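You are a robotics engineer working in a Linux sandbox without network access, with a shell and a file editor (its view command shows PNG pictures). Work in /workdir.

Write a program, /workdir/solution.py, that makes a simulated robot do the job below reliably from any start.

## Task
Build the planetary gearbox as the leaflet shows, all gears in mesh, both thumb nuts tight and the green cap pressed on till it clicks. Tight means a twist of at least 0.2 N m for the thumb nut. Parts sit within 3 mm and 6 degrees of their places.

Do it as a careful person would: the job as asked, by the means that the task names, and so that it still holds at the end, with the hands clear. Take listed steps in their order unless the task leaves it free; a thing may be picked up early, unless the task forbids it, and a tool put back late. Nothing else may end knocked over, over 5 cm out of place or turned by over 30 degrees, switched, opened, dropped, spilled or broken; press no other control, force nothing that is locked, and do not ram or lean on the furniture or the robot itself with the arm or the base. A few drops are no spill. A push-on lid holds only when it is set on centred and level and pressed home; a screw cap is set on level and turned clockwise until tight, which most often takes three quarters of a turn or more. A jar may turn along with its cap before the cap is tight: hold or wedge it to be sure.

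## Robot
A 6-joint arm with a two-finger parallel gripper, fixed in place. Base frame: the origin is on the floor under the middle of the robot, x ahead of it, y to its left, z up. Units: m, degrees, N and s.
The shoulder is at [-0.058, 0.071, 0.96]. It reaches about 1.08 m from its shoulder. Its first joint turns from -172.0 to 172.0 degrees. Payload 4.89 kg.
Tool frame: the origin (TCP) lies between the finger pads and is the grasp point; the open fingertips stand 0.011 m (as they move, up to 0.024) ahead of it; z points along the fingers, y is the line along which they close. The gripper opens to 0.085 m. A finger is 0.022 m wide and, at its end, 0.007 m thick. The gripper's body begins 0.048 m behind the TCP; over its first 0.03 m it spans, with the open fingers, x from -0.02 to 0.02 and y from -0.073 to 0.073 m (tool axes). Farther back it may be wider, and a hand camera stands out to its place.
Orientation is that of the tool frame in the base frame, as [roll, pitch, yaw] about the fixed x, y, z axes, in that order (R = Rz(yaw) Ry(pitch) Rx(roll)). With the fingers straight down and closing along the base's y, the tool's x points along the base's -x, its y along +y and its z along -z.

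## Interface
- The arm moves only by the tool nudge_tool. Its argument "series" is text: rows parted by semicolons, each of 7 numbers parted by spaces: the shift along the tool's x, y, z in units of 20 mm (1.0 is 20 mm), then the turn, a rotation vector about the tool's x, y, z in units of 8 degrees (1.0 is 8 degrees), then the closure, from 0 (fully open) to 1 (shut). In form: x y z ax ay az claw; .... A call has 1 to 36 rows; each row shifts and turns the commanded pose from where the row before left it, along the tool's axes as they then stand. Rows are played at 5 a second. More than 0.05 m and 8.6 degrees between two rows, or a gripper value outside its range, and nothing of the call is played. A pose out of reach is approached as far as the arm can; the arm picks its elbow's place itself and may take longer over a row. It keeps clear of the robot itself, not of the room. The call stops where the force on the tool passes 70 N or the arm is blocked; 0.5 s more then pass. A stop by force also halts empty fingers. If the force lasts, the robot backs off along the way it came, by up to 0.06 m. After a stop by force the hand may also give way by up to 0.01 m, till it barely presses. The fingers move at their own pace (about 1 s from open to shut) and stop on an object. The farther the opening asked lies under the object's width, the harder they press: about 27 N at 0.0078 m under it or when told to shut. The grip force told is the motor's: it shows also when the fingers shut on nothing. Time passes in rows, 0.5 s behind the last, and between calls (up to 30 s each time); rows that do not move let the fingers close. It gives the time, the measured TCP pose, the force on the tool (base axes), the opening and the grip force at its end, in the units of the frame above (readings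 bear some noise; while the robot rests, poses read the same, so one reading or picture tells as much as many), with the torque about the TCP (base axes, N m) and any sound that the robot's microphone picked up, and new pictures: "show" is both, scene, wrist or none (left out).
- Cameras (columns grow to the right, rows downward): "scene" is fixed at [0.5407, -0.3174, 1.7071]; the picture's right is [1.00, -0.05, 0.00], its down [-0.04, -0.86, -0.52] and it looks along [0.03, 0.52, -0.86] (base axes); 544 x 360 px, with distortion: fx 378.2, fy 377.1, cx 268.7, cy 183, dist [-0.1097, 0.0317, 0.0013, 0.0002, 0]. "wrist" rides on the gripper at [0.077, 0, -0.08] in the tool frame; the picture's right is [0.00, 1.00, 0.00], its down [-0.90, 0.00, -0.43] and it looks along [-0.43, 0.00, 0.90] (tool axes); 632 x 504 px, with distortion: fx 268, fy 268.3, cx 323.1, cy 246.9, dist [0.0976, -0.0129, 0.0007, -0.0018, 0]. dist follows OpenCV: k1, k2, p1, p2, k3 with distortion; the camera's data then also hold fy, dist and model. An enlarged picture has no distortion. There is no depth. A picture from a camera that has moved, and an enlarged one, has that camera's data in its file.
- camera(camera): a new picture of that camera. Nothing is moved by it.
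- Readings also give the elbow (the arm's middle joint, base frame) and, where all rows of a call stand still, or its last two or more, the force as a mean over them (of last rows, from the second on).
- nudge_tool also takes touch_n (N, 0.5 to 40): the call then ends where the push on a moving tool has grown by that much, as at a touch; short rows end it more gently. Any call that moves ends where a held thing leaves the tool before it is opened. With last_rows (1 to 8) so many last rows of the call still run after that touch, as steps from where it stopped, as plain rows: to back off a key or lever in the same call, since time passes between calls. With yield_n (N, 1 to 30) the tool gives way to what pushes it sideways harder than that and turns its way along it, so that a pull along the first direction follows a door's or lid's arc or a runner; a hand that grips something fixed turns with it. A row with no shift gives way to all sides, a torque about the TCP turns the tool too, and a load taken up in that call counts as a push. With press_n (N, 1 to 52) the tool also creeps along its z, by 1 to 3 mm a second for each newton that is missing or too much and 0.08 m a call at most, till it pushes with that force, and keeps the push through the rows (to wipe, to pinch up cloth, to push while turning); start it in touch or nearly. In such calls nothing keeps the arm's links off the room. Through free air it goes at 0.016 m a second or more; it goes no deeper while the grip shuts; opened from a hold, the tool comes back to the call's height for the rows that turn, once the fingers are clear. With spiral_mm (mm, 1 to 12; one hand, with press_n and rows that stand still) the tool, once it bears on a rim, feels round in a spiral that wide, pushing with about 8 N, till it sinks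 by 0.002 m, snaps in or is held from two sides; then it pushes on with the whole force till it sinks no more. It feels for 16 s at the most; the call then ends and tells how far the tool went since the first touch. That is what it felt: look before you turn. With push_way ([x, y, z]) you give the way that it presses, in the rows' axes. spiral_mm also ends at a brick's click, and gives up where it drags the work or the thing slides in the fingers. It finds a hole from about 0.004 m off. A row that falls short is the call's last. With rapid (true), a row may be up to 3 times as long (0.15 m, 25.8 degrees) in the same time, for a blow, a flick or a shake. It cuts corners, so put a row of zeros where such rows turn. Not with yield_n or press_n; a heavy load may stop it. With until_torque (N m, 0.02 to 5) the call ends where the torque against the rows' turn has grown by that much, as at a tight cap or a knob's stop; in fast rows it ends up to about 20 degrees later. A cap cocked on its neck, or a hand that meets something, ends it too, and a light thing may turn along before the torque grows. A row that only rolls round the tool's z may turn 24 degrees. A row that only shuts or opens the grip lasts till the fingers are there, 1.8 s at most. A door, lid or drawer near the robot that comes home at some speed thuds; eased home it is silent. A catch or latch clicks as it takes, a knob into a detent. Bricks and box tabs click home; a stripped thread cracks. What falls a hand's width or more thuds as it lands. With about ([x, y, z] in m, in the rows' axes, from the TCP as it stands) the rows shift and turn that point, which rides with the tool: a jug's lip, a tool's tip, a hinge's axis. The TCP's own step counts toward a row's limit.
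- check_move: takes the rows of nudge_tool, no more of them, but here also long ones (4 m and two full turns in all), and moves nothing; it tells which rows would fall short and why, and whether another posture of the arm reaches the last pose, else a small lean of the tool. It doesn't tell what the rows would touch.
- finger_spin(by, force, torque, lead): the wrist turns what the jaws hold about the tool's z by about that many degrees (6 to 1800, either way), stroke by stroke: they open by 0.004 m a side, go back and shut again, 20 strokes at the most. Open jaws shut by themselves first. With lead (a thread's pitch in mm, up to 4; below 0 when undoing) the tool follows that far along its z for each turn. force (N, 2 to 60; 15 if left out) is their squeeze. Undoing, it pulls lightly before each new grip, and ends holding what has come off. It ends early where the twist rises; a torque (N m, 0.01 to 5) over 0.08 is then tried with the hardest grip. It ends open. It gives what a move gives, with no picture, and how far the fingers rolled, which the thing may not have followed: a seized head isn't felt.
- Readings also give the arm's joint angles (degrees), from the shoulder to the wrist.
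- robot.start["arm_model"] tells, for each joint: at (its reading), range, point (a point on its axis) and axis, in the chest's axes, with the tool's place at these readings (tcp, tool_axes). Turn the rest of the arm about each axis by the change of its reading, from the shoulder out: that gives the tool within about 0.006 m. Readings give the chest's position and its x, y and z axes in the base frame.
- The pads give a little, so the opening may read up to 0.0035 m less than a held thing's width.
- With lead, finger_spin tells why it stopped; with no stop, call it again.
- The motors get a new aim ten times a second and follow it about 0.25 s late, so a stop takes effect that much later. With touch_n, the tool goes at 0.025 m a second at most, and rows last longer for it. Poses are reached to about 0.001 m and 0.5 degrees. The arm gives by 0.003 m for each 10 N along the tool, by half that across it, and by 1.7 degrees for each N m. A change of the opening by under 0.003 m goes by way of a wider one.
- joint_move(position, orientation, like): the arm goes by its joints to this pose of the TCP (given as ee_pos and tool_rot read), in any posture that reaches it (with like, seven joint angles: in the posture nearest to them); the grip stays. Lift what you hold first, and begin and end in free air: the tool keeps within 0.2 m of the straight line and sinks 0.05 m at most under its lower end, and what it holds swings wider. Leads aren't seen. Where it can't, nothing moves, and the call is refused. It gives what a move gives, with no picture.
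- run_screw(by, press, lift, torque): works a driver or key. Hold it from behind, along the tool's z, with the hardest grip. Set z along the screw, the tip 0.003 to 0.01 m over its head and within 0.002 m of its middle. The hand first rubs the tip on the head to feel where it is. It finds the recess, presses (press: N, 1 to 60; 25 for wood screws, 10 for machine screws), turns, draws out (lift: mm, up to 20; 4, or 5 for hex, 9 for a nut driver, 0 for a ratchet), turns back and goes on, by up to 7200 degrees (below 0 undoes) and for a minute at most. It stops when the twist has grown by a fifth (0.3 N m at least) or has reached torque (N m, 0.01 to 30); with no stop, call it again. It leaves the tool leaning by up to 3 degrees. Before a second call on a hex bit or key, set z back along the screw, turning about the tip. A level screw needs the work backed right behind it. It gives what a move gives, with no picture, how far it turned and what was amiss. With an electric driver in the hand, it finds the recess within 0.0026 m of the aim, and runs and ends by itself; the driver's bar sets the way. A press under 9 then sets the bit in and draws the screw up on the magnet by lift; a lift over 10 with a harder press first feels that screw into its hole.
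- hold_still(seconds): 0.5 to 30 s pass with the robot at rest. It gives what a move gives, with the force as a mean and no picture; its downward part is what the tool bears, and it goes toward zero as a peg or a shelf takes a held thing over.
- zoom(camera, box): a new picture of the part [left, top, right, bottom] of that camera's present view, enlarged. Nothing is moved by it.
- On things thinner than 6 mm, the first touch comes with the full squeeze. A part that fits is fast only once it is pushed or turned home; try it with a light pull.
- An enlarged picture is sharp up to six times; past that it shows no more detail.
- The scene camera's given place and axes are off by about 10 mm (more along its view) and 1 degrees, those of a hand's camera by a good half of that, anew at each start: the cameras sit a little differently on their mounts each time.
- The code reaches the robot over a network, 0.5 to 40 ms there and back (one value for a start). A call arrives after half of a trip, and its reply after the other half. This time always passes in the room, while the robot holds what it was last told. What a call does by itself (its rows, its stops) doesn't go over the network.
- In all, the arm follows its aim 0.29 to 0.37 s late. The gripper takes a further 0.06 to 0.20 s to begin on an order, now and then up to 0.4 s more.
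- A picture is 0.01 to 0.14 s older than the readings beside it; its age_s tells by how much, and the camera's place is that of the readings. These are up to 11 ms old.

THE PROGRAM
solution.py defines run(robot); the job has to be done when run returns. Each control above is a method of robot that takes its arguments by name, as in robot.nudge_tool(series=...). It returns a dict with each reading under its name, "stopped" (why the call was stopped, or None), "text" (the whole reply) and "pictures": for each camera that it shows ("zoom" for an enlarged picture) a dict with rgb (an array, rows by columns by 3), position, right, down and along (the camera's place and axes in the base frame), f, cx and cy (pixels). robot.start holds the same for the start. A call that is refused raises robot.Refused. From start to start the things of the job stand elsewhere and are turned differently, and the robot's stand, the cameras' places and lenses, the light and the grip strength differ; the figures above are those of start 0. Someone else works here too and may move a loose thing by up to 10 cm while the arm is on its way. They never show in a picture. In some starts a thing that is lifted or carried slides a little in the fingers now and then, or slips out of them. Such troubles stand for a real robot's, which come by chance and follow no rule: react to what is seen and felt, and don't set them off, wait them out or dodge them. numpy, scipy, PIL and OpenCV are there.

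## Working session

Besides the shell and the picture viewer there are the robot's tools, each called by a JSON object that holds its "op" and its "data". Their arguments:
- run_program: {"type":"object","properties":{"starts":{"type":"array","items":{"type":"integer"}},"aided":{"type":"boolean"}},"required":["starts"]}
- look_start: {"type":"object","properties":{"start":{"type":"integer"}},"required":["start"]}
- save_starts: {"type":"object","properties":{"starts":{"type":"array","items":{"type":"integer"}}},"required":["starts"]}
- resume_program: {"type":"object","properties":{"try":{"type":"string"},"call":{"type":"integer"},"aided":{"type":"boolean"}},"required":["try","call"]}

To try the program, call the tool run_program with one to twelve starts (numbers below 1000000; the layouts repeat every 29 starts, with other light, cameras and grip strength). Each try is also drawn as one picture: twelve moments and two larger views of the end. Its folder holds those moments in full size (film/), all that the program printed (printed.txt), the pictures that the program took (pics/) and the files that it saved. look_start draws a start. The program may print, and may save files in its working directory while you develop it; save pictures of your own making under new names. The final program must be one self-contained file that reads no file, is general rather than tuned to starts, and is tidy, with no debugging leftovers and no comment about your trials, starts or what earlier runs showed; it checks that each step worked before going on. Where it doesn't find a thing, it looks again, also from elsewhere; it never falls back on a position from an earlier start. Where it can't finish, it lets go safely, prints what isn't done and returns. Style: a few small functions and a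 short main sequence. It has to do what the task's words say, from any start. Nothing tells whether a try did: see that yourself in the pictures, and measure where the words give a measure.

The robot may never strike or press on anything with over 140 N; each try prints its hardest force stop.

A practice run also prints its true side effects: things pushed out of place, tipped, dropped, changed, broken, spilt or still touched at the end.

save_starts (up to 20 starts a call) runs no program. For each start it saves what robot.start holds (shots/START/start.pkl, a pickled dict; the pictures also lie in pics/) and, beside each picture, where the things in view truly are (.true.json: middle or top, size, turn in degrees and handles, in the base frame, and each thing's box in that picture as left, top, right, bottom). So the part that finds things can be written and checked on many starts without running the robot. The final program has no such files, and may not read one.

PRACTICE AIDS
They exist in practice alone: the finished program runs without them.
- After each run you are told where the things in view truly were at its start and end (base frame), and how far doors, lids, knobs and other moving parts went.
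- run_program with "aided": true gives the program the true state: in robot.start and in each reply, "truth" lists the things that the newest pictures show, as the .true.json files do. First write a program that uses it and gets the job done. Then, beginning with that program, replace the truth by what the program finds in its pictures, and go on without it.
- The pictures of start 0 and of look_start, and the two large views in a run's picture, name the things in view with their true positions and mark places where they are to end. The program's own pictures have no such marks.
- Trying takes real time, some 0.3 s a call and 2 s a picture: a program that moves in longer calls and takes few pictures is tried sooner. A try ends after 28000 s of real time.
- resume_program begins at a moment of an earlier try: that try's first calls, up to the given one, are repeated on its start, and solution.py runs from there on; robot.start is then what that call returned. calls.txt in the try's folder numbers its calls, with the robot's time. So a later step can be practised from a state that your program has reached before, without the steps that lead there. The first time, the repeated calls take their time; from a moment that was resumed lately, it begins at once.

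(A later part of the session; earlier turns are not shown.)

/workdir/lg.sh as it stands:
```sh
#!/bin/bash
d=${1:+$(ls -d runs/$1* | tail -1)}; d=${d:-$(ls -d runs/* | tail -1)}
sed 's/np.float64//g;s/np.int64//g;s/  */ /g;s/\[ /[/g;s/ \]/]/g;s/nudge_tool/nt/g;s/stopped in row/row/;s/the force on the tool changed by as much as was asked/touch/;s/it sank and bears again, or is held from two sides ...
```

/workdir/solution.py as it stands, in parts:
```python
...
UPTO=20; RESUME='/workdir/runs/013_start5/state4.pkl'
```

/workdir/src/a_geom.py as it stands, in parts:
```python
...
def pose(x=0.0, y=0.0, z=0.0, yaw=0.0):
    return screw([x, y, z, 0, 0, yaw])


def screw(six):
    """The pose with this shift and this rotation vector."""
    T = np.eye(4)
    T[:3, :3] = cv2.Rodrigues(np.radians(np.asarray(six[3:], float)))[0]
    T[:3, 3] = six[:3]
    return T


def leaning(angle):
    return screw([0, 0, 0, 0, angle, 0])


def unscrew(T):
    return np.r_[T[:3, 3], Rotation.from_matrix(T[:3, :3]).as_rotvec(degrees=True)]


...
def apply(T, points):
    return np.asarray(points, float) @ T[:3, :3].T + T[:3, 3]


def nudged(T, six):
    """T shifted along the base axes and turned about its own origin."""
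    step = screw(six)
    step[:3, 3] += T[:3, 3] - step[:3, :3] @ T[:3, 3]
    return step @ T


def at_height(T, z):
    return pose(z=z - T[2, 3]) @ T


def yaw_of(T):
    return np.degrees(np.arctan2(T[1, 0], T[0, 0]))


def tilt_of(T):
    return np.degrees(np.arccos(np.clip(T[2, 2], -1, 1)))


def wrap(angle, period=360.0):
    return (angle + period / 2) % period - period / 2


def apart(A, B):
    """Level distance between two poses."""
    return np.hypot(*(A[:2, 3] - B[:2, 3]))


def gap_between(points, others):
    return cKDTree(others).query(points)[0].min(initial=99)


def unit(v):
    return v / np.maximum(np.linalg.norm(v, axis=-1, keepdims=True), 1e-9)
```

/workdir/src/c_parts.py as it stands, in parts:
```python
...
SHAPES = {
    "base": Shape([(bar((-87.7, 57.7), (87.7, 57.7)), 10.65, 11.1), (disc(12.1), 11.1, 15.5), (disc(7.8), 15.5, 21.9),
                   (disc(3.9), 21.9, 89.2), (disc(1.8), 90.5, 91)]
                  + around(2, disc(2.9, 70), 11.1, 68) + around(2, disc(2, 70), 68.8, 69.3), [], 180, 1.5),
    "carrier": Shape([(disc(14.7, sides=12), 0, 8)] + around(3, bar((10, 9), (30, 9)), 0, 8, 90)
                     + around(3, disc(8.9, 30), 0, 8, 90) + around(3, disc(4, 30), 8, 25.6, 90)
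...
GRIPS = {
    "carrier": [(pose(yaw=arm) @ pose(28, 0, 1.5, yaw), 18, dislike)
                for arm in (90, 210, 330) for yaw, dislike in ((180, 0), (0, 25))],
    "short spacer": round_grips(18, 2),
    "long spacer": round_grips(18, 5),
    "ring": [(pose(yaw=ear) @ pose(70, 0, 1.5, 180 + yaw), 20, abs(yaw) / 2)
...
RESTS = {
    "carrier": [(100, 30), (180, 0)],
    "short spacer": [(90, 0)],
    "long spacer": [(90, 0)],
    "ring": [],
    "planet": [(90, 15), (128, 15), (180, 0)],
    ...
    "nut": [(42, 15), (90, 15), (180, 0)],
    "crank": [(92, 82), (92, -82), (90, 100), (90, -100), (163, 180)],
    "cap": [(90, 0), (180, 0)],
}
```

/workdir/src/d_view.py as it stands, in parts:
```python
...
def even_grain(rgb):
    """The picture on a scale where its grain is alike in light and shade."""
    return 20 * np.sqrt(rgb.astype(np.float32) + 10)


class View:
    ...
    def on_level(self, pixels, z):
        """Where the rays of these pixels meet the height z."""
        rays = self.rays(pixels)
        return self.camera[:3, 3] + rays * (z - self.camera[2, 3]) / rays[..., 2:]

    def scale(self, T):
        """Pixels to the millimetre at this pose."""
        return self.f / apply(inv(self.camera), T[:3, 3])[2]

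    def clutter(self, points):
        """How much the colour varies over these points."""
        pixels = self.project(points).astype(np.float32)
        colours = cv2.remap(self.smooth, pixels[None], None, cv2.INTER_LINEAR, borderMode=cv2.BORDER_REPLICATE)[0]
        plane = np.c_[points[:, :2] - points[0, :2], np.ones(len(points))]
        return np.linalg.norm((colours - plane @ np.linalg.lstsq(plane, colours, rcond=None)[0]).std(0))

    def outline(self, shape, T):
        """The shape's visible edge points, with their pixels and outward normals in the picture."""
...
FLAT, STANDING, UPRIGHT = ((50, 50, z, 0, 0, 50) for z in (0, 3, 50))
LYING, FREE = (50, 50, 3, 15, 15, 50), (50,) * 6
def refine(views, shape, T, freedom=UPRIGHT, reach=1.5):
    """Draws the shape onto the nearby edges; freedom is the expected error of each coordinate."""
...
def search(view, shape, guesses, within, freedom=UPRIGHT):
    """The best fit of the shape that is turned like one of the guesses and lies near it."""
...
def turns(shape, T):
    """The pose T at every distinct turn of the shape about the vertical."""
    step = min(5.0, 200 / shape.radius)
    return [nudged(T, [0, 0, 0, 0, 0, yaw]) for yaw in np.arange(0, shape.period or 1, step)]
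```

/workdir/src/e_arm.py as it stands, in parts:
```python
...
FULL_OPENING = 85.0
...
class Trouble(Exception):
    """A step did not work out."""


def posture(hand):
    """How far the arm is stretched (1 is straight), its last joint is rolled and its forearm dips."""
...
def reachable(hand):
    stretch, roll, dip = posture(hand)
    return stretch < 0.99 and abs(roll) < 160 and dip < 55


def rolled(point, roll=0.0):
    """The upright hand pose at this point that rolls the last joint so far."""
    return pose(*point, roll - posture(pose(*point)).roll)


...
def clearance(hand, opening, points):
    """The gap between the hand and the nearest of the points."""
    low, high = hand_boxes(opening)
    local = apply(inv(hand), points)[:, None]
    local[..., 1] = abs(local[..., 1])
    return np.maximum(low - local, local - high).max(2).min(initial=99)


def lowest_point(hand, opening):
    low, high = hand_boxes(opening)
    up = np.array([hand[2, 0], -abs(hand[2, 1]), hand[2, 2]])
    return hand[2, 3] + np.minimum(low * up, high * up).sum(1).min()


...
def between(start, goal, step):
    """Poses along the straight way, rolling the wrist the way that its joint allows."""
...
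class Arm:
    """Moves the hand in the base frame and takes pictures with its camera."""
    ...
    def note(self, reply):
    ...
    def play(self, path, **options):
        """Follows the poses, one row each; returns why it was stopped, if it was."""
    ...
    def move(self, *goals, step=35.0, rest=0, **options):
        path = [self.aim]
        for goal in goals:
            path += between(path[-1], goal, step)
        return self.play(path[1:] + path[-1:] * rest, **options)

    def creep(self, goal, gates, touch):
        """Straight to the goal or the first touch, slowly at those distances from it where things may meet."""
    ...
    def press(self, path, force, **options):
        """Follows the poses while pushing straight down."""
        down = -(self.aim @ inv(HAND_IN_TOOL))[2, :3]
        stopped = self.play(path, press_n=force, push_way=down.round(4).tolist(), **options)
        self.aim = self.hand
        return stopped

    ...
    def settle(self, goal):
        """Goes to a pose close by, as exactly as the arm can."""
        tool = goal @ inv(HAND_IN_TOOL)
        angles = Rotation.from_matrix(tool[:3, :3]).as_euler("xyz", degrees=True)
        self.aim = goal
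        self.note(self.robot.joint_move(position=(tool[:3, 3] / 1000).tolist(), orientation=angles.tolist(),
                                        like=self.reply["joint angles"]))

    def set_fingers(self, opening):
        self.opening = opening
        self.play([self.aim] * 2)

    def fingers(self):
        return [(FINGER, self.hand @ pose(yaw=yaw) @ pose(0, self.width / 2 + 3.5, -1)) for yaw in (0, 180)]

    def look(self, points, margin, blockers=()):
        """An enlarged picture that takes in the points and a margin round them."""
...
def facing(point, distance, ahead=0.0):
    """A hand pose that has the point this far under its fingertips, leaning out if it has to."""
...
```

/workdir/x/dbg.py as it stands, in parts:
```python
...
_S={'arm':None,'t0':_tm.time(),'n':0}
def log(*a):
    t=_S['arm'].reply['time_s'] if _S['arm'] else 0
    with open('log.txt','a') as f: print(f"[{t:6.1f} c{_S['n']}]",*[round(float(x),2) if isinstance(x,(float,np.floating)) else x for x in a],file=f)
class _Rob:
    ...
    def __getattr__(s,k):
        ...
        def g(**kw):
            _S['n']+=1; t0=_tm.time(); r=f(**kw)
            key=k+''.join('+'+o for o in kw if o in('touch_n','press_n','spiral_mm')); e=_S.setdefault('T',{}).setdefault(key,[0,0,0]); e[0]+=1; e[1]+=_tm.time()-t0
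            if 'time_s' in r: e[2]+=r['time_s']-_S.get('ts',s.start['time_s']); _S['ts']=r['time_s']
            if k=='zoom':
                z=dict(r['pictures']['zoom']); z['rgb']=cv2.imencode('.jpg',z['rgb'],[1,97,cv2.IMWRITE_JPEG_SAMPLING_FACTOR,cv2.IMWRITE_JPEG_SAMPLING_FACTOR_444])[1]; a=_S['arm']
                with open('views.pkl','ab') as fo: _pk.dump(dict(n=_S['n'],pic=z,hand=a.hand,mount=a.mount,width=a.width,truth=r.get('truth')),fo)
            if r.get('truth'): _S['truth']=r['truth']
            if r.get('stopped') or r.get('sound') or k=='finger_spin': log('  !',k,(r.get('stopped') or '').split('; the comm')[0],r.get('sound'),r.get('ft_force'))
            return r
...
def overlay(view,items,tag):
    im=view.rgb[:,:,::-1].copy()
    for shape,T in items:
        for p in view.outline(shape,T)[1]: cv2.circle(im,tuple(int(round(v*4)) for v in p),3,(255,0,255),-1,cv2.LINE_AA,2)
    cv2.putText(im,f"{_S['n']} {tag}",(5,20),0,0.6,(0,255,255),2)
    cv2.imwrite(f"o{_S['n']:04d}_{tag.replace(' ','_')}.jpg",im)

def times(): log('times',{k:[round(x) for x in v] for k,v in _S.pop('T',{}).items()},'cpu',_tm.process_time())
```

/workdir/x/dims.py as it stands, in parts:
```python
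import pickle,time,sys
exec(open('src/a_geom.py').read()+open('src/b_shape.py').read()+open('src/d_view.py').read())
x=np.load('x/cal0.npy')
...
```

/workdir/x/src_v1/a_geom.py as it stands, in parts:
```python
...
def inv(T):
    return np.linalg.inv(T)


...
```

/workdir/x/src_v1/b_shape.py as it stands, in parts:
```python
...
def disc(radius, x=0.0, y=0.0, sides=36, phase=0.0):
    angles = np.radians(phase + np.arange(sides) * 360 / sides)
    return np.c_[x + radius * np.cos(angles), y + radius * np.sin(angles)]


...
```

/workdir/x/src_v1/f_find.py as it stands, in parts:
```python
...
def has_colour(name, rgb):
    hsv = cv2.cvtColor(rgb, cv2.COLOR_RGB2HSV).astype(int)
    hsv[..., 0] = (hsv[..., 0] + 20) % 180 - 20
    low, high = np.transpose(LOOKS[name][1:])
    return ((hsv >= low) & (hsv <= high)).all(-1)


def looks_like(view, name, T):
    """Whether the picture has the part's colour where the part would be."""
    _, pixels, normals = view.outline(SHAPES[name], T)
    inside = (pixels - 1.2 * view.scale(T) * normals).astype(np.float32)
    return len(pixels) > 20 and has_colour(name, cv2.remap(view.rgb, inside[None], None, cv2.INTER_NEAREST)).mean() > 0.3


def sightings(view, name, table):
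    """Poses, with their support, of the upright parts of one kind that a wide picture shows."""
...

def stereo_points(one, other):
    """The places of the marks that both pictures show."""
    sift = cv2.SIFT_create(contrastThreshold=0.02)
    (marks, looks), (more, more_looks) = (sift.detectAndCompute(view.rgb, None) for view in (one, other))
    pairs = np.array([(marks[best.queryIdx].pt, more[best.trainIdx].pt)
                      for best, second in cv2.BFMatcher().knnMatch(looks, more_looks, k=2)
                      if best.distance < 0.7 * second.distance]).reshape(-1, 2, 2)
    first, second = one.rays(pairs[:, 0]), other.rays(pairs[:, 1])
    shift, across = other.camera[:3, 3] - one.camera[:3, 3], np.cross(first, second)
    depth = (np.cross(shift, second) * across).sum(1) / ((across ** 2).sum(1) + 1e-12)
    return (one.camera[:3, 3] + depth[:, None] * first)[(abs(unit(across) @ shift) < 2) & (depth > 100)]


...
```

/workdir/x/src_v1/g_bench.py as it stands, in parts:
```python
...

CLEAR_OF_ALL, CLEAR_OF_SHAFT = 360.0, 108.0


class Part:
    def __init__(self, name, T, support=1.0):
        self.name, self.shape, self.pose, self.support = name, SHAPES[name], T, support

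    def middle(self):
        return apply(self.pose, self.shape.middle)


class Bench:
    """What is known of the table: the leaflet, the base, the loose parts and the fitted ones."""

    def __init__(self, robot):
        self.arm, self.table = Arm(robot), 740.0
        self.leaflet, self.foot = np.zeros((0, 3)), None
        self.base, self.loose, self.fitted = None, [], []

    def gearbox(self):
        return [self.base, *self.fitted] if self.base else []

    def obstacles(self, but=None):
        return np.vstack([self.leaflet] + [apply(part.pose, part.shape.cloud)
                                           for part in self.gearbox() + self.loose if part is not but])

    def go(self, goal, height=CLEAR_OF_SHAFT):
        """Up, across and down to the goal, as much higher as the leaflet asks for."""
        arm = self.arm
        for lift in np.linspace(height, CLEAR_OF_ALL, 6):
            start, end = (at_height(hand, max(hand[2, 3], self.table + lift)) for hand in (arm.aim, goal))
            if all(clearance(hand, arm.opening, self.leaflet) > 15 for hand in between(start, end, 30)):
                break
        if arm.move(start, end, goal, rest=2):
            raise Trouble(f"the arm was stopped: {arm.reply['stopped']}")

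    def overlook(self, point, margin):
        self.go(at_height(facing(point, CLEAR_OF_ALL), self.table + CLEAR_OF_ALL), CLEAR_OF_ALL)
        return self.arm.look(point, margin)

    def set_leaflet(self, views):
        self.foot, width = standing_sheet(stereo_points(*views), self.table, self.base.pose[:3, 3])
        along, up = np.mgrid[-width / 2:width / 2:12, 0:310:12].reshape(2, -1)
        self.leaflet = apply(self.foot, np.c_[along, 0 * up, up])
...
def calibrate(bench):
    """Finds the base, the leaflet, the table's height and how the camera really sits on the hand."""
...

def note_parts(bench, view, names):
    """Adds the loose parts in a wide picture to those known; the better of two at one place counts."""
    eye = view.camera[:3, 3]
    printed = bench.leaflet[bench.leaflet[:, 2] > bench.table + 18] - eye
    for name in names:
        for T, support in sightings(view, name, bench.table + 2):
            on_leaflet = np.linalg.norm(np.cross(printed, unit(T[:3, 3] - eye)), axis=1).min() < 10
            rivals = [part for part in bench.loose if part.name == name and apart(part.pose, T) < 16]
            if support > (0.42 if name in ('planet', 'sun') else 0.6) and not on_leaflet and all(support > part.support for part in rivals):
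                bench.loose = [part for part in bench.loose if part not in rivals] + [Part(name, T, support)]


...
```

```bash
cd /workdir && python3 - <<'E'
def sub(f,a,b):
    s=open(f).read(); assert a in s,(f,a); open(f,'w').write(s.replace(a,b))
sub('src/c_parts.py','[(92, 82), (92, -82), (90, 100), (90, -100), (163, 180)]','[(90, 79), (90, -79), (122, 97), (122, -97), (163, 180)]')
sub('src/c_parts.py','[(100, 30), (180, 0)]','[(90, 30), (106, 30), (180, 0)]')
sub('src/f_find.py','def stereo_points(one, other):','''def patches(view, name, table):
    """Places that stand out from their surroundings and have the part's colour and about its size."""
    shape = SHAPES[name]
    odd = np.linalg.norm(view.smooth - even_grain(cv2.medianBlur(view.rgb, 81)), axis=2) > 35
    mask = cv2.morphologyEx(np.uint8(odd & has_colour(name, view.rgb)), cv2.MORPH_OPEN, np.ones((5, 5)))
    for contour in cv2.findContours(mask, cv2.RETR_LIST, cv2.CHAIN_APPROX_NONE)[0]:
        centre, radius = cv2.minEnclosingCircle(contour)
        T = pose(*view.on_level(np.array(centre), table + shape.height / 2) - shape.middle)
        if 0.6 < radius / view.scale(T) / np.hypot(shape.radius, shape.height / 2) < 1.4:
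            yield T


def resting_poses(shape, tilt, side, place):
    """The shape lying over this place with that tilt and that side down, at every turn."""
    lying = leaning(tilt) @ pose(yaw=-side) @ pose(*-shape.middle)
    return turns(shape, pose(*place) @ pose(z=-apply(lying, shape.corners)[:, 2].min()) @ lying)


def evidence(views, shape, T):
    """How many of the shape's edges the pictures bear out, less those that they lack."""
    return sum((view.support(shape, T) - 0.45) * len(view.outline(shape, T)[0]) for view in views)


def stereo_points(one, other):''')
sub('src/d_view.py','''    step = min(5.0, 200 / shape.radius)
    return [nudged(T, [0, 0, 0, 0, 0, yaw]) for yaw in np.arange(0, shape.period or 1, step)]''','''    period, step = (shape.period or 1, 5) if abs(T[2, 2]) > 0.99 else (360, 12)
    return [nudged(T, [0, 0, 0, 0, 0, yaw]) for yaw in np.arange(0, period, min(step, 40 * step / shape.radius))]''')

s=open('src/g_bench.py').read()
a=s.index('class Part:'); b=s.index('    def overlook(')
s=s[:a]+'''class Part:
    """A part with its pose on the bench, its pose in the hand, and the grasps of it that failed."""

    def __init__(self, name, T, support=1.0):
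        self.name, self.shape, self.pose, self.support = name, SHAPES[name], T, support
        self.hold, self.misses = None, []

    def middle(self):
        return apply(self.pose, self.shape.middle)

    def cloud(self):
        return apply(self.pose, self.shape.cloud)


class Bench:
    """What is known of the table: the leaflet, the base, the parts and where there is bare room."""

    def __init__(self, robot):
        self.arm, self.table = Arm(robot), 740.0
        self.leaflet, self.foot = np.zeros((0, 3)), None
        self.base, self.held, self.loose, self.fitted = None, None, [], []
        self.mistaken, self.spots = [], []

    def gearbox(self):
        return [self.base, *self.fitted] if self.base else []

    def obstacles(self, but):
        return np.vstack([self.leaflet] + [part.cloud() for part in self.gearbox() + self.loose if part is not but])

    def load(self, hand):
        """Points of whatever is held, with the hand at this pose."""
        return apply(hand @ self.held.hold, self.held.shape.cloud) if self.held else hand[None, :3, 3]

    def go(self, goal, height=CLEAR_OF_SHAFT):
        """Up, across and down to the goal, as much higher as the leaflet asks for."""
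        arm = self.arm
        for lift in np.linspace(height, CLEAR_OF_ALL, 9):
            start, end = (pose(z=max(0, self.table + lift - self.load(hand)[:, 2].min())) @ hand
                          for hand in (arm.aim, goal))
            if all(min(clearance(hand, arm.opening, self.leaflet), gap_between(self.load(hand), self.leaflet)) > 12
                   for hand in between(start, end, 30)):
                break
        if arm.move(start, end, goal, rest=2):
            raise Trouble(arm.reply["stopped"])

'''+s[b:]
s=s.replace('CLEAR_OF_ALL, CLEAR_OF_SHAFT = 360.0, 108.0','CLEAR_OF_ALL, CLEAR_OF_SHAFT = 360.0, 104.0')
a=s.index('def note_parts')
s=s[:a]+'''def note_part(bench, view, new):
    """Adds a loose part to those known, unless it is printed, fitted, a known mistake or known better."""
    eye = view.camera[:3, 3]
    others = np.vstack([bench.leaflet[bench.leaflet[:, 2] > bench.table + 18], bench.base.middle()]
                       + [part.middle() for part in bench.fitted]
                       + [part.middle() for part in bench.mistaken if part.name == new.name])
    explained = np.linalg.norm(np.cross(others - eye, unit(new.middle() - eye)), axis=1).min() < 10
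    rivals = [part for part in bench.loose if part.name == new.name and apart(part.pose, new.pose) < 18]
    if not explained and all(new.support > part.support for part in rivals):
        bench.loose = [part for part in bench.loose if part not in rivals] + [new]


def look_round(bench, point, missing=None):
    """Notes the upright parts round a point, and every patch that might be the missing part."""
    view = bench.overlook(point, 200)
    for name in GRIPS:
        for T, support in sightings(view, name, bench.table + 2):
            if support > (0.42 if name in ("planet", "sun") else 0.6):
                note_part(bench, view, Part(name, T, support))
    for T in patches(view, missing, bench.table + 2) if missing else []:
        note_part(bench, view, Part(missing, T, 0))
    return view


def survey(bench, missing=None, shift=(0, 0)):
    """Looks over the table in front of the leaflet."""
    foot = pose(*bench.foot[:3, 3], yaw_of(bench.foot))
    foot = foot @ pose((inv(foot) @ bench.base.pose)[0, 3]) @ pose(*shift)
    tiles = (140, 120), (420, 120), (420, 360), (140, 360), (-140, 360), (-420, 360), (-420, 120), (-140, 120)
    return [look_round(bench, apply(foot, [along, -out, 0]), missing) for along, out in tiles]


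def bare_spots(bench, views):
    """Places among the parts where one may be set down, the plainest and handiest first."""
    among = cv2.convexHull(np.float32([part.pose[:2, 3] for part in bench.loose]))
    area = np.vstack([np.c_[disc(radius, sides=72), np.zeros(72)] for radius in range(5, 56, 5)])
    spots = []
    for view in views:
        for pixel in np.mgrid[0.2:0.81:0.06, 0.2:0.81:0.06].reshape(2, -1).T * view.size:
            spot = view.on_level(pixel, bench.table)
            if cv2.pointPolygonTest(among, spot[:2], True) > 10 and posture(pose(*spot)).stretch < 0.9:
                spots.append((view.clutter(spot + area) + apart(pose(*spot), bench.base.pose) / 150, spot))
    return [spot for _, spot in sorted(spots, key=lambda item: item[0])]


'''
open('src/g_bench.py','w').write(s)
E
cat > src/h_take.py <<'E'
# ---------------------------------------------------------------- taking and leaving parts

LEANS = -48, 34


def look_at(bench, part, margin):
    """A picture of the part that knows what else is in the way."""
    arm, near = bench.arm, bench.gearbox()
    if bench.held:
        bench.held.pose = arm.hand @ bench.held.hold
        near.append(bench.held)
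    others = [(other.shape, other.pose) for other in near if other is not part and apart(other.pose, part.pose) < 200]
    return arm.look(apply(part.pose, part.shape.corners), margin, others)


def examine(bench, part):
    """Measures how a loose part lies; returns the pictures of it, or none if it is not there."""
    shape, place = part.shape, [*part.middle()[:2], bench.table + 2]
    part.pose = pose(*place) @ pose(yaw=yaw_of(part.pose))
    bench.go(facing(place, 125, 40))
    views = [look_at(bench, part, 24)]
    fits = [search(views[0], shape, resting_poses(shape, tilt, side, place), 16, LYING if tilt else STANDING)
            for tilt, side in [(0, 0), *RESTS[part.name]]]
    T, support = max(fits, key=lambda fit: evidence(views, shape, fit[0]))
    log("examine", part.name, np.array(place), *[f"{tilt_of(f[0]):.0f}:{f[1]:.2f}/{evidence(views, shape, f[0]):.0f}" for f in fits])
    if support > 0.35 and (tilt_of(T) > 1 or support < 0.68):
        bench.go(bench.arm.aim @ pose(20, 70))
        views.append(look_at(bench, part, 24))
        fits = [refine(views, shape, refine(views, shape, T, FREE, 4)[0], FREE) for T, _ in fits]
        T, support = max(fits, key=lambda fit: evidence(views, shape, fit[0]))
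        log(" twice", *[f"{tilt_of(f[0]):.0f}:{f[1]:.2f}/{evidence(views, shape, f[0]):.0f}" for f in fits], T[:3, 3])
    overlay(views[-1], [(shape, T)], "loc " + part.name)
    if support < 0.5 or not any(looks_like(view, part.name, T) for view in views):
        return []
    if part.name in ON_POSTS and tilt_of(T) > 100:
        T = T @ screw([0, 0, shape.height, 180, 0, 0])
    part.pose, part.support = T, support
    return views


def locate(bench, name):
    """The handiest loose part of this kind with pictures of it; looks farther and farther if it has gone."""
    shifts = [(0, 0), (140, 120), (-140, -100)]
    while True:
        known = [part for part in bench.loose if part.name == name and reachable(facing(part.middle(), 125, 40))]
        if known:
            part = min(known, key=lambda part: apart(part.pose, bench.base.pose))
            views = examine(bench, part)
            if views:
                return part, views
            bench.loose.remove(part)
            bench.mistaken.append(part)
            if part.support:
                look_round(bench, part.middle(), name)
        elif shifts:
            bench.mistaken = []
            survey(bench, name, shifts.pop(0))
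        else:
            raise Hopeless(f"no {name} is to be found")
        log(" known", name, *[f"{p.support:.2f}{p.pose[:3,3].round().astype(int)}" for p in bench.loose if p.name == name])


def grips_on(part):
    """Hand poses on the part as it lies, each with the width there and what speaks against it."""
    for grip, width, dislike in GRIPS[part.name]:
        for lean in range(-180, 180, 6):
            aimed = grip @ pose(z=3.5) @ leaning(lean)
            hand = part.pose @ aimed
            if tilt_of(hand) < 52 and abs(hand[2, 1]) < 0.35:
                missed = sum(np.exp(-np.linalg.norm(np.cross(hand[:3, 1], miss[:3, 1])) * 3 - apart(hand, miss) / 20)
                             for miss in part.misses)
                cost = (dislike + tilt_of(hand) + 1.2 * abs(lean) + 3 * abs(lean - np.clip(lean, *LEANS))
                        + 100 * abs(hand[2, 1]) + 100 * missed + abs(posture(hand).roll) / 20)
                for aside in (0, -4, 4, -8, 8):
                    for depth in (3.5, 7, 1.5):
                        yield aimed @ pose(aside, 0, -depth), width, cost + 3 * abs(aside) + 4 * abs(depth - 3.5)


def choose_grip(bench, part, view):
    """The best hand pose on the part that has room and is in reach, and the part's width there."""
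    obstacles = bench.obstacles(part)
    obstacles = obstacles[np.linalg.norm(obstacles - part.middle(), axis=1) < 350]
    floor = max(bench.table, apply(part.pose, part.shape.corners)[:, 2].min())
    choices = []
    for held, width, cost in sorted(grips_on(part), key=lambda grip: grip[2]):
        hand, opening = part.pose @ held, width + 10
        if choices and cost > min(choice[0] for choice in choices):
            break
        if (lowest_point(hand, opening) > floor + 1 and reachable(hand) and reachable(pose(z=60) @ hand)
                and clearance(held, width + 2, part.shape.cloud) > 0
                and all(clearance(hand @ pose(z=z), opening, obstacles) > 3 for z in (0, 25, 50))):
            choices.append((cost + 3 * underfoot(view, hand, opening, floor), held, width))
    if not choices:
        raise Trouble(f"there is no room to take hold of the {part.name}")
    log(" grips", len(choices), np.array([c[0] for c in choices[:14]]).round())
    return min(choices, key=lambda choice: choice[0])[1:]


def underfoot(view, hand, opening, floor):
    """How uneven the surface looks where the open fingertips would come close to it."""
    if lowest_point(hand, opening) > floor + 10:
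        return 0.0
    tip = np.mgrid[-12:12.1:1.0, opening / 2 - 1:opening / 2 + 9:1.0, 0:1].reshape(3, -1).T
    return max(view.clutter(apply(hand, tip * [1, side, 1])) for side in (1, -1))


def pick(bench, part, views):
    arm = bench.arm
    held, width = choose_grip(bench, part, views[0])
    before = held @ pose(z=apply(inv(held), part.shape.corners)[:, 2].max() + 10)
    arm.opening = width + 10
    bench.go(part.pose @ before)
    close = look_at(bench, part, 6)
    T, _ = refine([*views, close], part.shape, part.pose, FREE if len(views) > 1 else STANDING)
    log(" second look", unscrew(inv(part.pose) @ T), close.support(part.shape, T), "grip", unscrew(held), "tilt", tilt_of(T @ held), "z", T[2, 3] - bench.table)
    if close.support(part.shape, T) < 0.4:
        overlay(close, [(part.shape, T)], "gone " + part.name)
        raise Trouble(f"the {part.name} is no longer where it was")
    part.pose = T
    arm.settle(T @ before)
    arm.creep(T @ held, [0], 5)
    if (inv(T @ held) @ arm.hand)[2, 3] < 2:
        arm.set_fingers(0)
    log(" gripped", arm.width, arm.reply["grip_force"], arm.reply["ft_force"], "err", unscrew(inv(T @ held) @ arm.hand))
    if abs(arm.width - width) > 3:
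        part.misses.append(T @ held)
        arm.set_fingers(width + 10)
        arm.move(T @ before, step=10)
        raise Trouble(f"the fingers did not get hold of the {part.name}")
    part.hold, part.misses = inv(arm.hand) @ T, []
    part.hold[1, 3] = inv(held)[1, 3]
    bench.held, bench.mistaken = part, []


def measure_hold(bench):
    """Sees how the held part really sits between the fingers."""
    part, shape = bench.held, bench.held.shape
    view = look_at(bench, part, 8)
    T, support = search(view, shape, [part.pose], 6, FREE)
    if support < 0.6:
        slid = [bench.arm.hand @ leaning(lean) @ pose(z=z) @ part.hold for lean in range(-40, 41, 8) for z in (0, -6)]
        T, support = max((T, support), search(view, shape, slid, 12, FREE), key=lambda fit: fit[1])
    tilt = unscrew(inv(part.pose) @ T)[3:5]
    log("  hold", (inv(bench.arm.hand) @ T - part.hold)[:3, 3], unscrew(inv(part.pose) @ T)[3:], support, bench.arm.width)
    overlay(view, [(shape, T)], "hold " + part.name)
    if support < 0.45:
        raise Trouble(f"the {part.name} does not sit well between the fingers")
    if np.radians(np.hypot(*tilt)) * shape.radius < 0.6:
        T = T @ pose(*shape.middle) @ screw([0, 0, 0, *-tilt, 0]) @ pose(*-shape.middle)
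    part.pose, part.hold = T, inv(bench.arm.hand) @ T


def release(bench):
    """Opens the fingers and draws them clear."""
    arm = bench.arm
    bench.held.pose, bench.held = arm.hand @ bench.held.hold, None
    arm.set_fingers(arm.width + 8)
    arm.move(arm.aim @ pose(z=14), step=7)


def room_to_leave(bench, part):
    """The hand's pose that stands the held part on a bare spot, as nearly upright as it can."""
    obstacles, opening = bench.obstacles(part), bench.arm.width + 8
    lean = np.clip(np.degrees(np.arctan2(-part.hold[0, 2], part.hold[2, 2])), *LEANS)
    for spot in bench.spots:
        for roll in (0, 90, -90, 45, -45, 135, -135):
            hand = rolled(spot, roll) @ leaning(lean)
            low = min(lowest_point(hand, opening), bench.load(hand)[:, 2].min())
            hand = pose(*spot[:2] - bench.load(hand)[:, :2].mean(0), bench.table - low) @ hand
            if (reachable(hand) and reachable(pose(z=CLEAR_OF_SHAFT) @ hand) and clearance(hand, opening, obstacles) > 12
                    and gap_between(bench.load(hand), obstacles) > 25):
                return hand
    raise Hopeless(f"there is no room to set the {part.name} down")


def free_hand(bench):
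    """Sets down what is still held, or notes where it was lost."""
    arm, part = bench.arm, bench.held
    if part and arm.width < 3:
        part.pose, bench.held = arm.hand @ part.hold, None
        log(" LOST", part.name, part.pose[:3, 3])
    elif part:
        hand = room_to_leave(bench, part)
        bench.go(pose(z=30) @ hand)
        arm.creep(pose(z=-1) @ hand, [0, 4], 3)
        log(" set down", unscrew(hand), "short", arm.hand[2, 3] - hand[2, 3], "tilt", tilt_of(hand @ part.hold))
        release(bench)


E
cat > src/i_fit.py <<'E'
# ---------------------------------------------------------------- fitting parts

SHAFT_TOP, POST_TOP = 91.0, 69.3

# A part's pose when fitted, the turn after which it fits again, and how high over it the part enters its guide.
Seat = namedtuple("Seat", "pose period entry")


def seat_for(bench, name, direction, height):
    """The seat of the next part, turned so that it meshes with what is already there."""
    last = {part.name: part for part in bench.fitted}
    frame = bench.base.pose @ pose(z=height)

    def turn_of(part):
        return yaw_of(inv(frame) @ part.pose)

    if name in ("short spacer", "long spacer", "nut"):
        return Seat(frame @ pose(yaw=direction) @ pose(70), 15, POST_TOP - height)
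    if name == "ring":
        return Seat(frame, 180, POST_TOP - height)
    if name == "planet":
        pin = turn_of(last["carrier"]) + direction
        return Seat(frame @ pose(yaw=pin) @ pose(30, yaw=15 - 3 * pin), 30, 20.3)
    if name == "sun":
        wishes = np.array([2 * turn_of(last["carrier"]) - turn_of(planet) + 15 for planet in bench.fitted[-3:]])
        return Seat(frame @ pose(yaw=wishes[0] + wrap(wishes - wishes[0], 30).mean()), 30, SHAFT_TOP - height)
    if name == "cap":
        return Seat(frame, 15, SHAFT_TOP - height)
    return Seat(frame @ pose(yaw=turn_of(last["sun"]) if "sun" in last else 0), 60, 8)


def choose_placing(bench, seat):
    """The hand's pose that has the held part on its seat and leaves the hand most room."""
    arm, part = bench.arm, bench.held
    obstacles = bench.obstacles(part)
    obstacles = obstacles[np.linalg.norm(obstacles - seat.pose[:3, 3], axis=1) < 350]
    handy = 130 if part.name == "nut" else 0
    choices = []
    for yaw in np.arange(0, 360, seat.period):
        hand = seat.pose @ pose(yaw=yaw) @ inv(part.hold)
        if reachable(hand) and tilt_of(hand) < 15:
            gap = min(clearance(pose(z=z) @ hand, arm.width + 8, obstacles) for z in (0, 20, 40, 80))
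            roll = posture(hand).roll
            if gap > 1.5:
                choices.append((abs(roll - handy) / 30 + abs(roll - posture(arm.aim).roll) / 60 - min(gap, 10), hand))
    if not choices:
        raise Trouble(f"the {part.name} has to be taken hold of anew")
    return min(choices, key=lambda choice: choice[0])[1]


def shift_gearbox(bench, T):
    moved = T @ inv(bench.base.pose)
    for part in bench.gearbox():
        part.pose = moved @ part.pose


def track_base(bench):
    """Measures the base anew, from higher up if it is no longer where it was."""
    base = bench.base
    T, support = search(look_at(bench, base, 8), base.shape, [base.pose], 6, FLAT)
    log("  base", unscrew(inv(base.pose) @ T), support)
    if support < 0.4:
        turned = [base.pose @ pose(yaw=yaw) for yaw in range(-60, 61, 2)]
        shift_gearbox(bench, search(bench.overlook(base.middle(), 220), base.shape, turned, 130, FLAT)[0])
        bench.go(facing(base.pose[:3, 3], 140, 30))
        T, support = search(look_at(bench, base, 15), base.shape, [base.pose], 12, FLAT)
        log("  BASE AGAIN", unscrew(T), support)
        if support < 0.4:
            raise Trouble("the base is not to be seen")
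    shift_gearbox(bench, T)


def line_up(bench, step):
    """Brings the held part just over its guide; returns its seat and the hand's pose for it."""
    arm, base = bench.arm, bench.base
    goal = choose_placing(bench, seat_for(bench, *step))
    bench.go(pose(z=bench.table + CLEAR_OF_SHAFT - bench.load(goal)[:, 2].min()) @ goal)
    measure_hold(bench)
    seen = look_at(bench, base, 8).support(base.shape, base.pose)
    log("  base there", seen)
    if seen < 0.3:
        track_base(bench)
    seat = seat_for(bench, *step)
    goal = choose_placing(bench, seat)
    entry = pose(z=seat.entry + 2.5) @ goal
    if not arm.move(at_height(entry, arm.aim[2, 3]), entry, step=5, touch_n=4):
        arm.settle(entry)
    log(" entry err", unscrew(inv(entry) @ arm.hand), arm.reply["ft_force"], "roll", posture(goal).roll)
    return seat, goal


def lower_home(arm, part, seat, goal):
    """Lowers the part; it feels for the post, or rocks into mesh, where it catches."""
    def height():
        return arm.hand[2, 3] - goal[2, 3]

    if part.name not in ON_POSTS:
        arm.creep(goal, [seat.entry, 10, 3], 6)
        log(" lowered", unscrew(inv(goal) @ arm.hand), arm.reply["ft_force"], arm.width)
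    for _ in range(3):
        if height() < LEFT_PROUD.get(part.name, 1.5) or arm.width < 3:
            return True
        if part.name in ON_POSTS:
            arm.press([arm.aim] * 3, 7, spiral_mm=2)
        elif height() < 11:
            lying = arm.aim @ part.hold
            arm.press([lying @ pose(yaw=yaw) @ inv(part.hold) for yaw in 12 * np.sin(np.linspace(0, 2 * np.pi, 25))], 4)
        log(" pressed", unscrew(inv(goal) @ arm.hand), arm.reply["ft_force"], arm.reply["wrist_torque"], arm.width)
    return height() < 1.5


def insert(bench, step):
    """Puts the held part on its seat and lets go of it; returns its pose there."""
    arm, part = bench.arm, bench.held
    for _ in range(3):
        seat, goal = line_up(bench, step)
        home = lower_home(arm, part, seat, goal)
        if not home:
            measure_hold(bench)
        if home or part.pose[2, 3] < seat.pose[2, 3] + 1.5:
            if part.name == "nut" and arm.width > 3:
                start_thread(arm, part)
            release(bench)
            return seat.pose @ pose(yaw=yaw_of(inv(seat.pose) @ part.pose))
        arm.move(pose(z=seat.entry + 5) @ goal, step=6)
    raise Trouble(f"the {part.name} does not go home")


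def start_thread(arm, nut):
    """Turns the nut onto its post under a light push."""
    lying = arm.aim @ nut.hold
    arm.press([lying @ pose(yaw=-yaw) @ inv(nut.hold) for yaw in np.arange(0, min(200, posture(arm.aim).roll + 155), 8)], 4)
    log(" started", unscrew(inv(lying) @ arm.hand @ nut.hold), arm.reply["ft_force"], arm.reply["wrist_torque"])


def tighten(bench, seat):
    """Runs the nut down its post stroke by stroke, then twists it tight."""
    arm, width = bench.arm, GRIPS["nut"][0][1]
    axis = apply(seat, [0, 0, 6])
    roll = posture(arm.hand).roll
    arm.opening = width + 10
    arm.settle(rolled(axis, roll))
    for stroke in range(12):
        back = 30 * ((155 - posture(arm.hand).roll) // 30)
        arm.opening = width + 8
        arm.roll(back, 23)
        arm.opening = width - 2.5
        stopped = arm.roll(-back if back > 200 else -200, 23, until_torque=0.12)
        log(" stroke", back, posture(arm.hand).roll, arm.hand[:3, 3] - axis, arm.width, arm.reply["grip_force"], arm.reply["ft_force"], arm.reply["wrist_torque"])
        if stopped:
            break
    arm.note(arm.robot.finger_spin(by=720, force=20, torque=0.3, lead=1.0))
    log(arm.reply["text"])
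    arm.settle(pose(z=20) @ arm.hand)


def press_cap(bench, seat):
    """Pushes the cap on with the shut fingertips till it clicks."""
    arm = bench.arm
    top = pose(*seat[:3, 3], yaw_of(arm.hand)) @ pose(z=SHAPES["cap"].height)
    arm.move(pose(z=8) @ top)
    arm.set_fingers(0)
    arm.creep(pose(z=-1) @ top, [0, 4], 3)
    for force in (15, 28, 42):
        if "snap" in arm.heard or "click" in arm.heard:
            break
        arm.press([arm.aim] * 8, force)
        log(" cap", force, arm.heard, unscrew(inv(top) @ arm.hand), arm.reply["ft_force"])
    arm.settle(pose(z=15) @ top)
    if "snap" not in arm.heard and "click" not in arm.heard:
        raise Trouble("the cap did not click")


def sits(bench, part):
    """Whether the part is seen on its seat; its turn there is noted."""
    view = look_at(bench, part, 5)
    guesses = turns(part.shape, part.pose) if part.name == "nut" else [part.pose @ pose(yaw=yaw) for yaw in (0, -5, 5)]
    T, support = search(view, part.shape, guesses, 3, FREE)
    off = inv(part.pose) @ T
    log("  seen", part.name, unscrew(off), support)
    overlay(view, [(part.shape, T)], "seen " + part.name)
    if support < 0.45 or np.linalg.norm(off[:3, 3]) > 3 or tilt_of(off) > 6:
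        return False
    part.pose = part.pose @ pose(yaw=yaw_of(off))
    return True


def confirm(bench, part):
    """Checks the newly fitted part, from a second side if need be, and measures the gearbox anew."""
    for hand in (at_height(bench.arm.aim, bench.table + 130), facing(part.pose[:3, 3], 110, 30)):
        bench.go(hand)
        bench.fitted.append(part)
        track_base(bench)
        if sits(bench, part):
            bench.loose.remove(part)
            if part.name in ("ring", "planet"):
                sits(bench, [other for other in bench.fitted if other.name == "carrier"][-1])
            return
        bench.fitted.remove(part)
    raise Trouble(f"the {part.name} is not on its seat")


E
cat > src/j_main.py <<'E'
# ---------------------------------------------------------------- the leaflet's steps

# Each part in its order: its name, the direction of its place from the shaft and the height of its seat.
STEPS = [("carrier", 0, 16), ("short spacer", 0, 12), ("short spacer", 180, 12), ("ring", 0, 23),
         ("planet", 90, 24), ("planet", 210, 24), ("planet", 330, 24), ("sun", 0, 24),
         ("carrier", 0, 45), ("long spacer", 0, 34), ("long spacer", 180, 34), ("ring", 0, 52),
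         ("planet", 90, 53), ("planet", 210, 53), ("planet", 330, 53), ("sun", 0, 53),
         ("nut", 0, 63), ("nut", 180, 63), ("crank", 0, 74), ("cap", 0, 83)]
FASTENINGS = {"nut": tighten, "cap": press_cap}


def fit(bench, step):
    """Fetches one part, fits it and checks it, starting over after each mishap."""
    name = step[0]
    for _ in range(10):
        try:
            free_hand(bench)
            part, views = locate(bench, name)
            pick(bench, part, views)
            bench.arm.heard = ""
            part.pose = insert(bench, step)
            if name in FASTENINGS:
                FASTENINGS[name](bench, part.pose)
            return confirm(bench, part)
        except (Trouble, bench.arm.robot.Refused) as trouble:
            print(f"Trying again: {trouble}")
            log("TROUBLE", trouble)
    raise Hopeless(f"the {name} could not be fitted")


def withdraw(bench):
    """Leaves the hand empty, open and well clear of the gearbox."""
    try:
        free_hand(bench)
        bench.go(at_height(bench.arm.aim, bench.table + 250))
        bench.arm.set_fingers(FULL_OPENING)
    except (Trouble, Hopeless, bench.arm.robot.Refused) as trouble:
        print(f"The hand could not be drawn clear: {trouble}")


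def run(robot):
    bench = Bench(robot)
    try:
        calibrate(bench)
        bench.spots = bare_spots(bench, survey(bench))
        for step in STEPS:
            fit(bench, step)
        print("The gearbox is built.")
    except (Trouble, Hopeless, robot.Refused) as trouble:
        print(f"Stopped: {trouble}. Not fitted: {', '.join(step[0] for step in STEPS[len(bench.fitted):])}.")
    withdraw(bench)
E
python3 - <<'E'
def sub(f,a,b):
    s=open(f).read(); assert a in s,(f,a); open(f,'w').write(s.replace(a,b))
sub('/workdir/src/e_arm.py','''    """A step did not work out."""
''','''    """A step did not work out, but may do so at another try."""


class Hopeless(Exception):
    """The job cannot be finished."""
''')
sub('/workdir/src/c_parts.py','''    "cap": [(90, 0), (180, 0)],
}
''','''    "cap": [(90, 0), (180, 0)],
}
ON_POSTS = "short spacer", "long spacer", "ring"

# How far over its seat a part may stand before it is fastened.
LEFT_PROUD = {"nut": 8.0, "cap": 3.5}
''')
E
cat > x/e6.py <<'E'


import traceback as _tb
def _save(bench,k):
    a=bench.arm; r=a.robot; a.robot=None
    def enc(p): return None if p is None else (p.name,p.pose,p.support)
    st=dict(k=k,n=_S['n'],mount=a.mount,lens=a.lens,aim=a.aim,opening=a.opening,table=bench.table,leaflet=bench.leaflet,foot=bench.foot,spots=bench.spots,
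        base=bench.base.pose,loose=[enc(p) for p in bench.loose],fitted=[enc(p) for p in bench.fitted])
    a.robot=r
    _pk.dump(st,open(f'state{k}.pkl','wb')); log('=== step',k,STEPS[k] if k<20 else '', 'real',_tm.time()-_S['t0'],'cpu',_tm.process_time())
def run(robot):
    robot=_Rob(robot); k0=0
    try:
        if robot.start['time_s']>1:
            st=_pk.load(open(RESUME,'rb')); robot.start.setdefault('pictures',{})['wrist']=st['lens']
            bench=Bench(robot); a=_S['arm']=bench.arm; a.mount,a.aim,a.opening=st['mount'],st['aim'],st['opening']
            bench.table,bench.leaflet,bench.foot=st['table'],st['leaflet'],st['foot']; bench.base=Part('base',st['base']); bench.spots=st.get('spots',[])
            bench.loose=[Part(*p) for p in st['loose']]; bench.fitted=[Part(*p) for p in st['fitted']]; k0=st['k']; _S['n']=st['n']
        else:
            bench=Bench(robot); _S['arm']=bench.arm
            calibrate(bench); bench.spots=bare_spots(bench,survey(bench))
            for n in GRIPS: log(n,*[f"{p.support:.2f}{p.pose[:3,3].round().astype(int)}" for p in sorted(bench.loose,key=lambda p:-p.support) if p.name==n])
            log('spots',len(bench.spots),np.array(bench.spots[:4])[:,:2].round().tolist())
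        for k in range(k0,UPTO+1):
            bench.arm.play([bench.arm.aim]); _save(bench,k)
            if k<UPTO: fit(bench,STEPS[k])
        if 'experiment' in globals(): experiment(bench)
        print('done')
    except Exception as e:
        log('FAILED',_tb.format_exc()); print('FAILED',repr(e))
    withdraw(bench); times()
E
sed -i "s/if r.get('stopped') or r.get('sound') or k=='finger_spin': log('  !',k,(r.get('stopped') or '').split('; the comm')\[0\],r.get('sound')/if r.get('stopped') or r.get('heard'): log('  !',k,(r.get('stopped') or '').split('; the comm')[0],r.get('heard')/" x/dbg.py
cat > x/x5.py <<'E'
def experiment(bench):
    fit(bench,STEPS[16]); bench.arm.play([bench.arm.aim]); _save(bench,17)
    fit(bench,STEPS[17])
E
./mk.sh 0 none x/x5.py; grep -n "heard" x/dbg.py | cut -c1-150
```

```text
20:            if r.get('stopped') or r.get('heard'): log('  !',k,(r.get('stopped') or '').split('; the comm')[0],r.get('heard'),r.get('ft_force'))
```

{"op": "run_program", "data": {"starts": [0]}}

```text
start 0: the program ran to its end; ended at 58 s after 34 calls; force stops 0; side effects: none; picture: runs/016_start0/film.png
truly, at the start (base frame, m): gearbox base middle [0.613, 0.273, 0.785], turned -39.0 degrees; planet carrier middle [0.398, 0.587, 0.758], turned -120.0 degrees; short spacer middle [0.742, 0.35, 0.745], turned 7.0 degrees; short spacer middle [0.426, 0.229, 0.745], turned -129.0 degrees; ring gear middle [0.503, 0.477, 0.749], turned -45.0 degrees; planet gear middle [0.545, 0.631, 0.75], turned 22.0 degrees; planet gear middle [0.42, 0.359, 0.754], turned 158.0 degrees; planet gear middle [0.238, 0.366, 0.75], turned -2.0 degrees; sun gear middle [0.243, 0.522, 0.754], turned -86.0 degrees; planet carrier middle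 [0.793, -0.082, 0.758], turned -49.0 degrees; long spacer middle [0.723, -0.064, 0.753], turned 163.0 degrees; long spacer middle [0.823, 0.291, 0.749], turned 109.0 degrees; ring gear middle [0.817, 0.163, 0.749], turned -45.0 degrees; planet gear middle [0.904, -0.05, 0.75], turned 167.0 degrees; planet gear middle [0.667, 0.019, 0.754], turned -48.0 degrees; planet gear middle [1.031, 0.135, 0.75], turned -63.0 degrees
truly, at the end (base frame, m): gearbox base middle [0.613, 0.273, 0.785], turned -39.0 degrees; short spacer middle [0.742, 0.35, 0.745], turned 7.0 degrees; short spacer middle [0.426, 0.229, 0.745], turned -129.0 degrees; ring gear middle [0.503, 0.477, 0.749], turned -45.0 degrees; planet gear middle [0.545, 0.631, 0.75], turned 22.0 degrees; planet gear middle [0.42, 0.359, 0.754], turned 158.0 degrees; planet gear middle [0.238, 0.366, 0.75], turned -2.0 degrees; planet carrier middle [0.793, -0.082, 0.758], turned -49.0 degrees; long spacer middle [0.723, -0.064, 0.753], turned 163.0 degrees; long spacer middle [0.823, 0.291, 0.749], turned 109.0 degrees; ring gear middle [0.817, 0.163, 0.749], turned -45.0 degrees; planet gear middle [0.904, -0.05, 0.75], turned 167.0 degrees; planet gear middle [0.667, 0.019, 0.754], turned -48.0 degrees; planet gear middle [1.031, 0.135, 0.75], turned -63.0 degrees; sun gear middle [0.75, -0.013, 0.758], turned 31.0 degrees; hand crank middle [0.473, 0.197, 0.755], turned 67.0 degrees
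FAILED IndexError('index 0 is out of bounds for axis 0 with size 0')
```

```bash
cd /workdir && ./lg.sh | cut -c1-260
```

```text
[44.9 c30] calibration [2.89 0.23 -9.1 -0.2 -0.37 0.07] [613.2 273.03 740.16 0. 0. 141.26] [0.74 0.69 0.72 0.56 0.74 0.72 0.64 0.72 0.58 0.69 0.74 0.75]
[50.7 c32] FAILED Traceback (most recent call last):
 File "solution.py", line 1361, in run
 calibrate(bench); bench.spots=bare_spots(bench,survey(bench))
 ~~~~~~^^^^^^^
 File "solution.py", line 853, in survey
 return [look_round(bench, apply(foot, [along, -out, 0]), missing) for along, out in tiles]
 ~~~~~~~~~~^^^^^^^^^^^^^^^^^^^^^^^^^^^^^^^^^^^^^^^^^^^^^^^
 File "solution.py", line 840, in look_round
 for T, support in sightings(view, name, bench.table + 2):
 ~~~~~~~~~^^^^^^^^^^^^^^^^^^^^^^^^^^^^^
 File "solution.py", line 631, in sightings
 middle = view.on_level(view.size / 2, table + points[0, 2])
 ~~~~~~^^^^^^
IndexError: index 0 is out of bounds for axis 0 with size 0

[58.0 c34] times {'nt': [18, 66, 58], 'zoom': [16, 31, 0]} cpu 7.62
```

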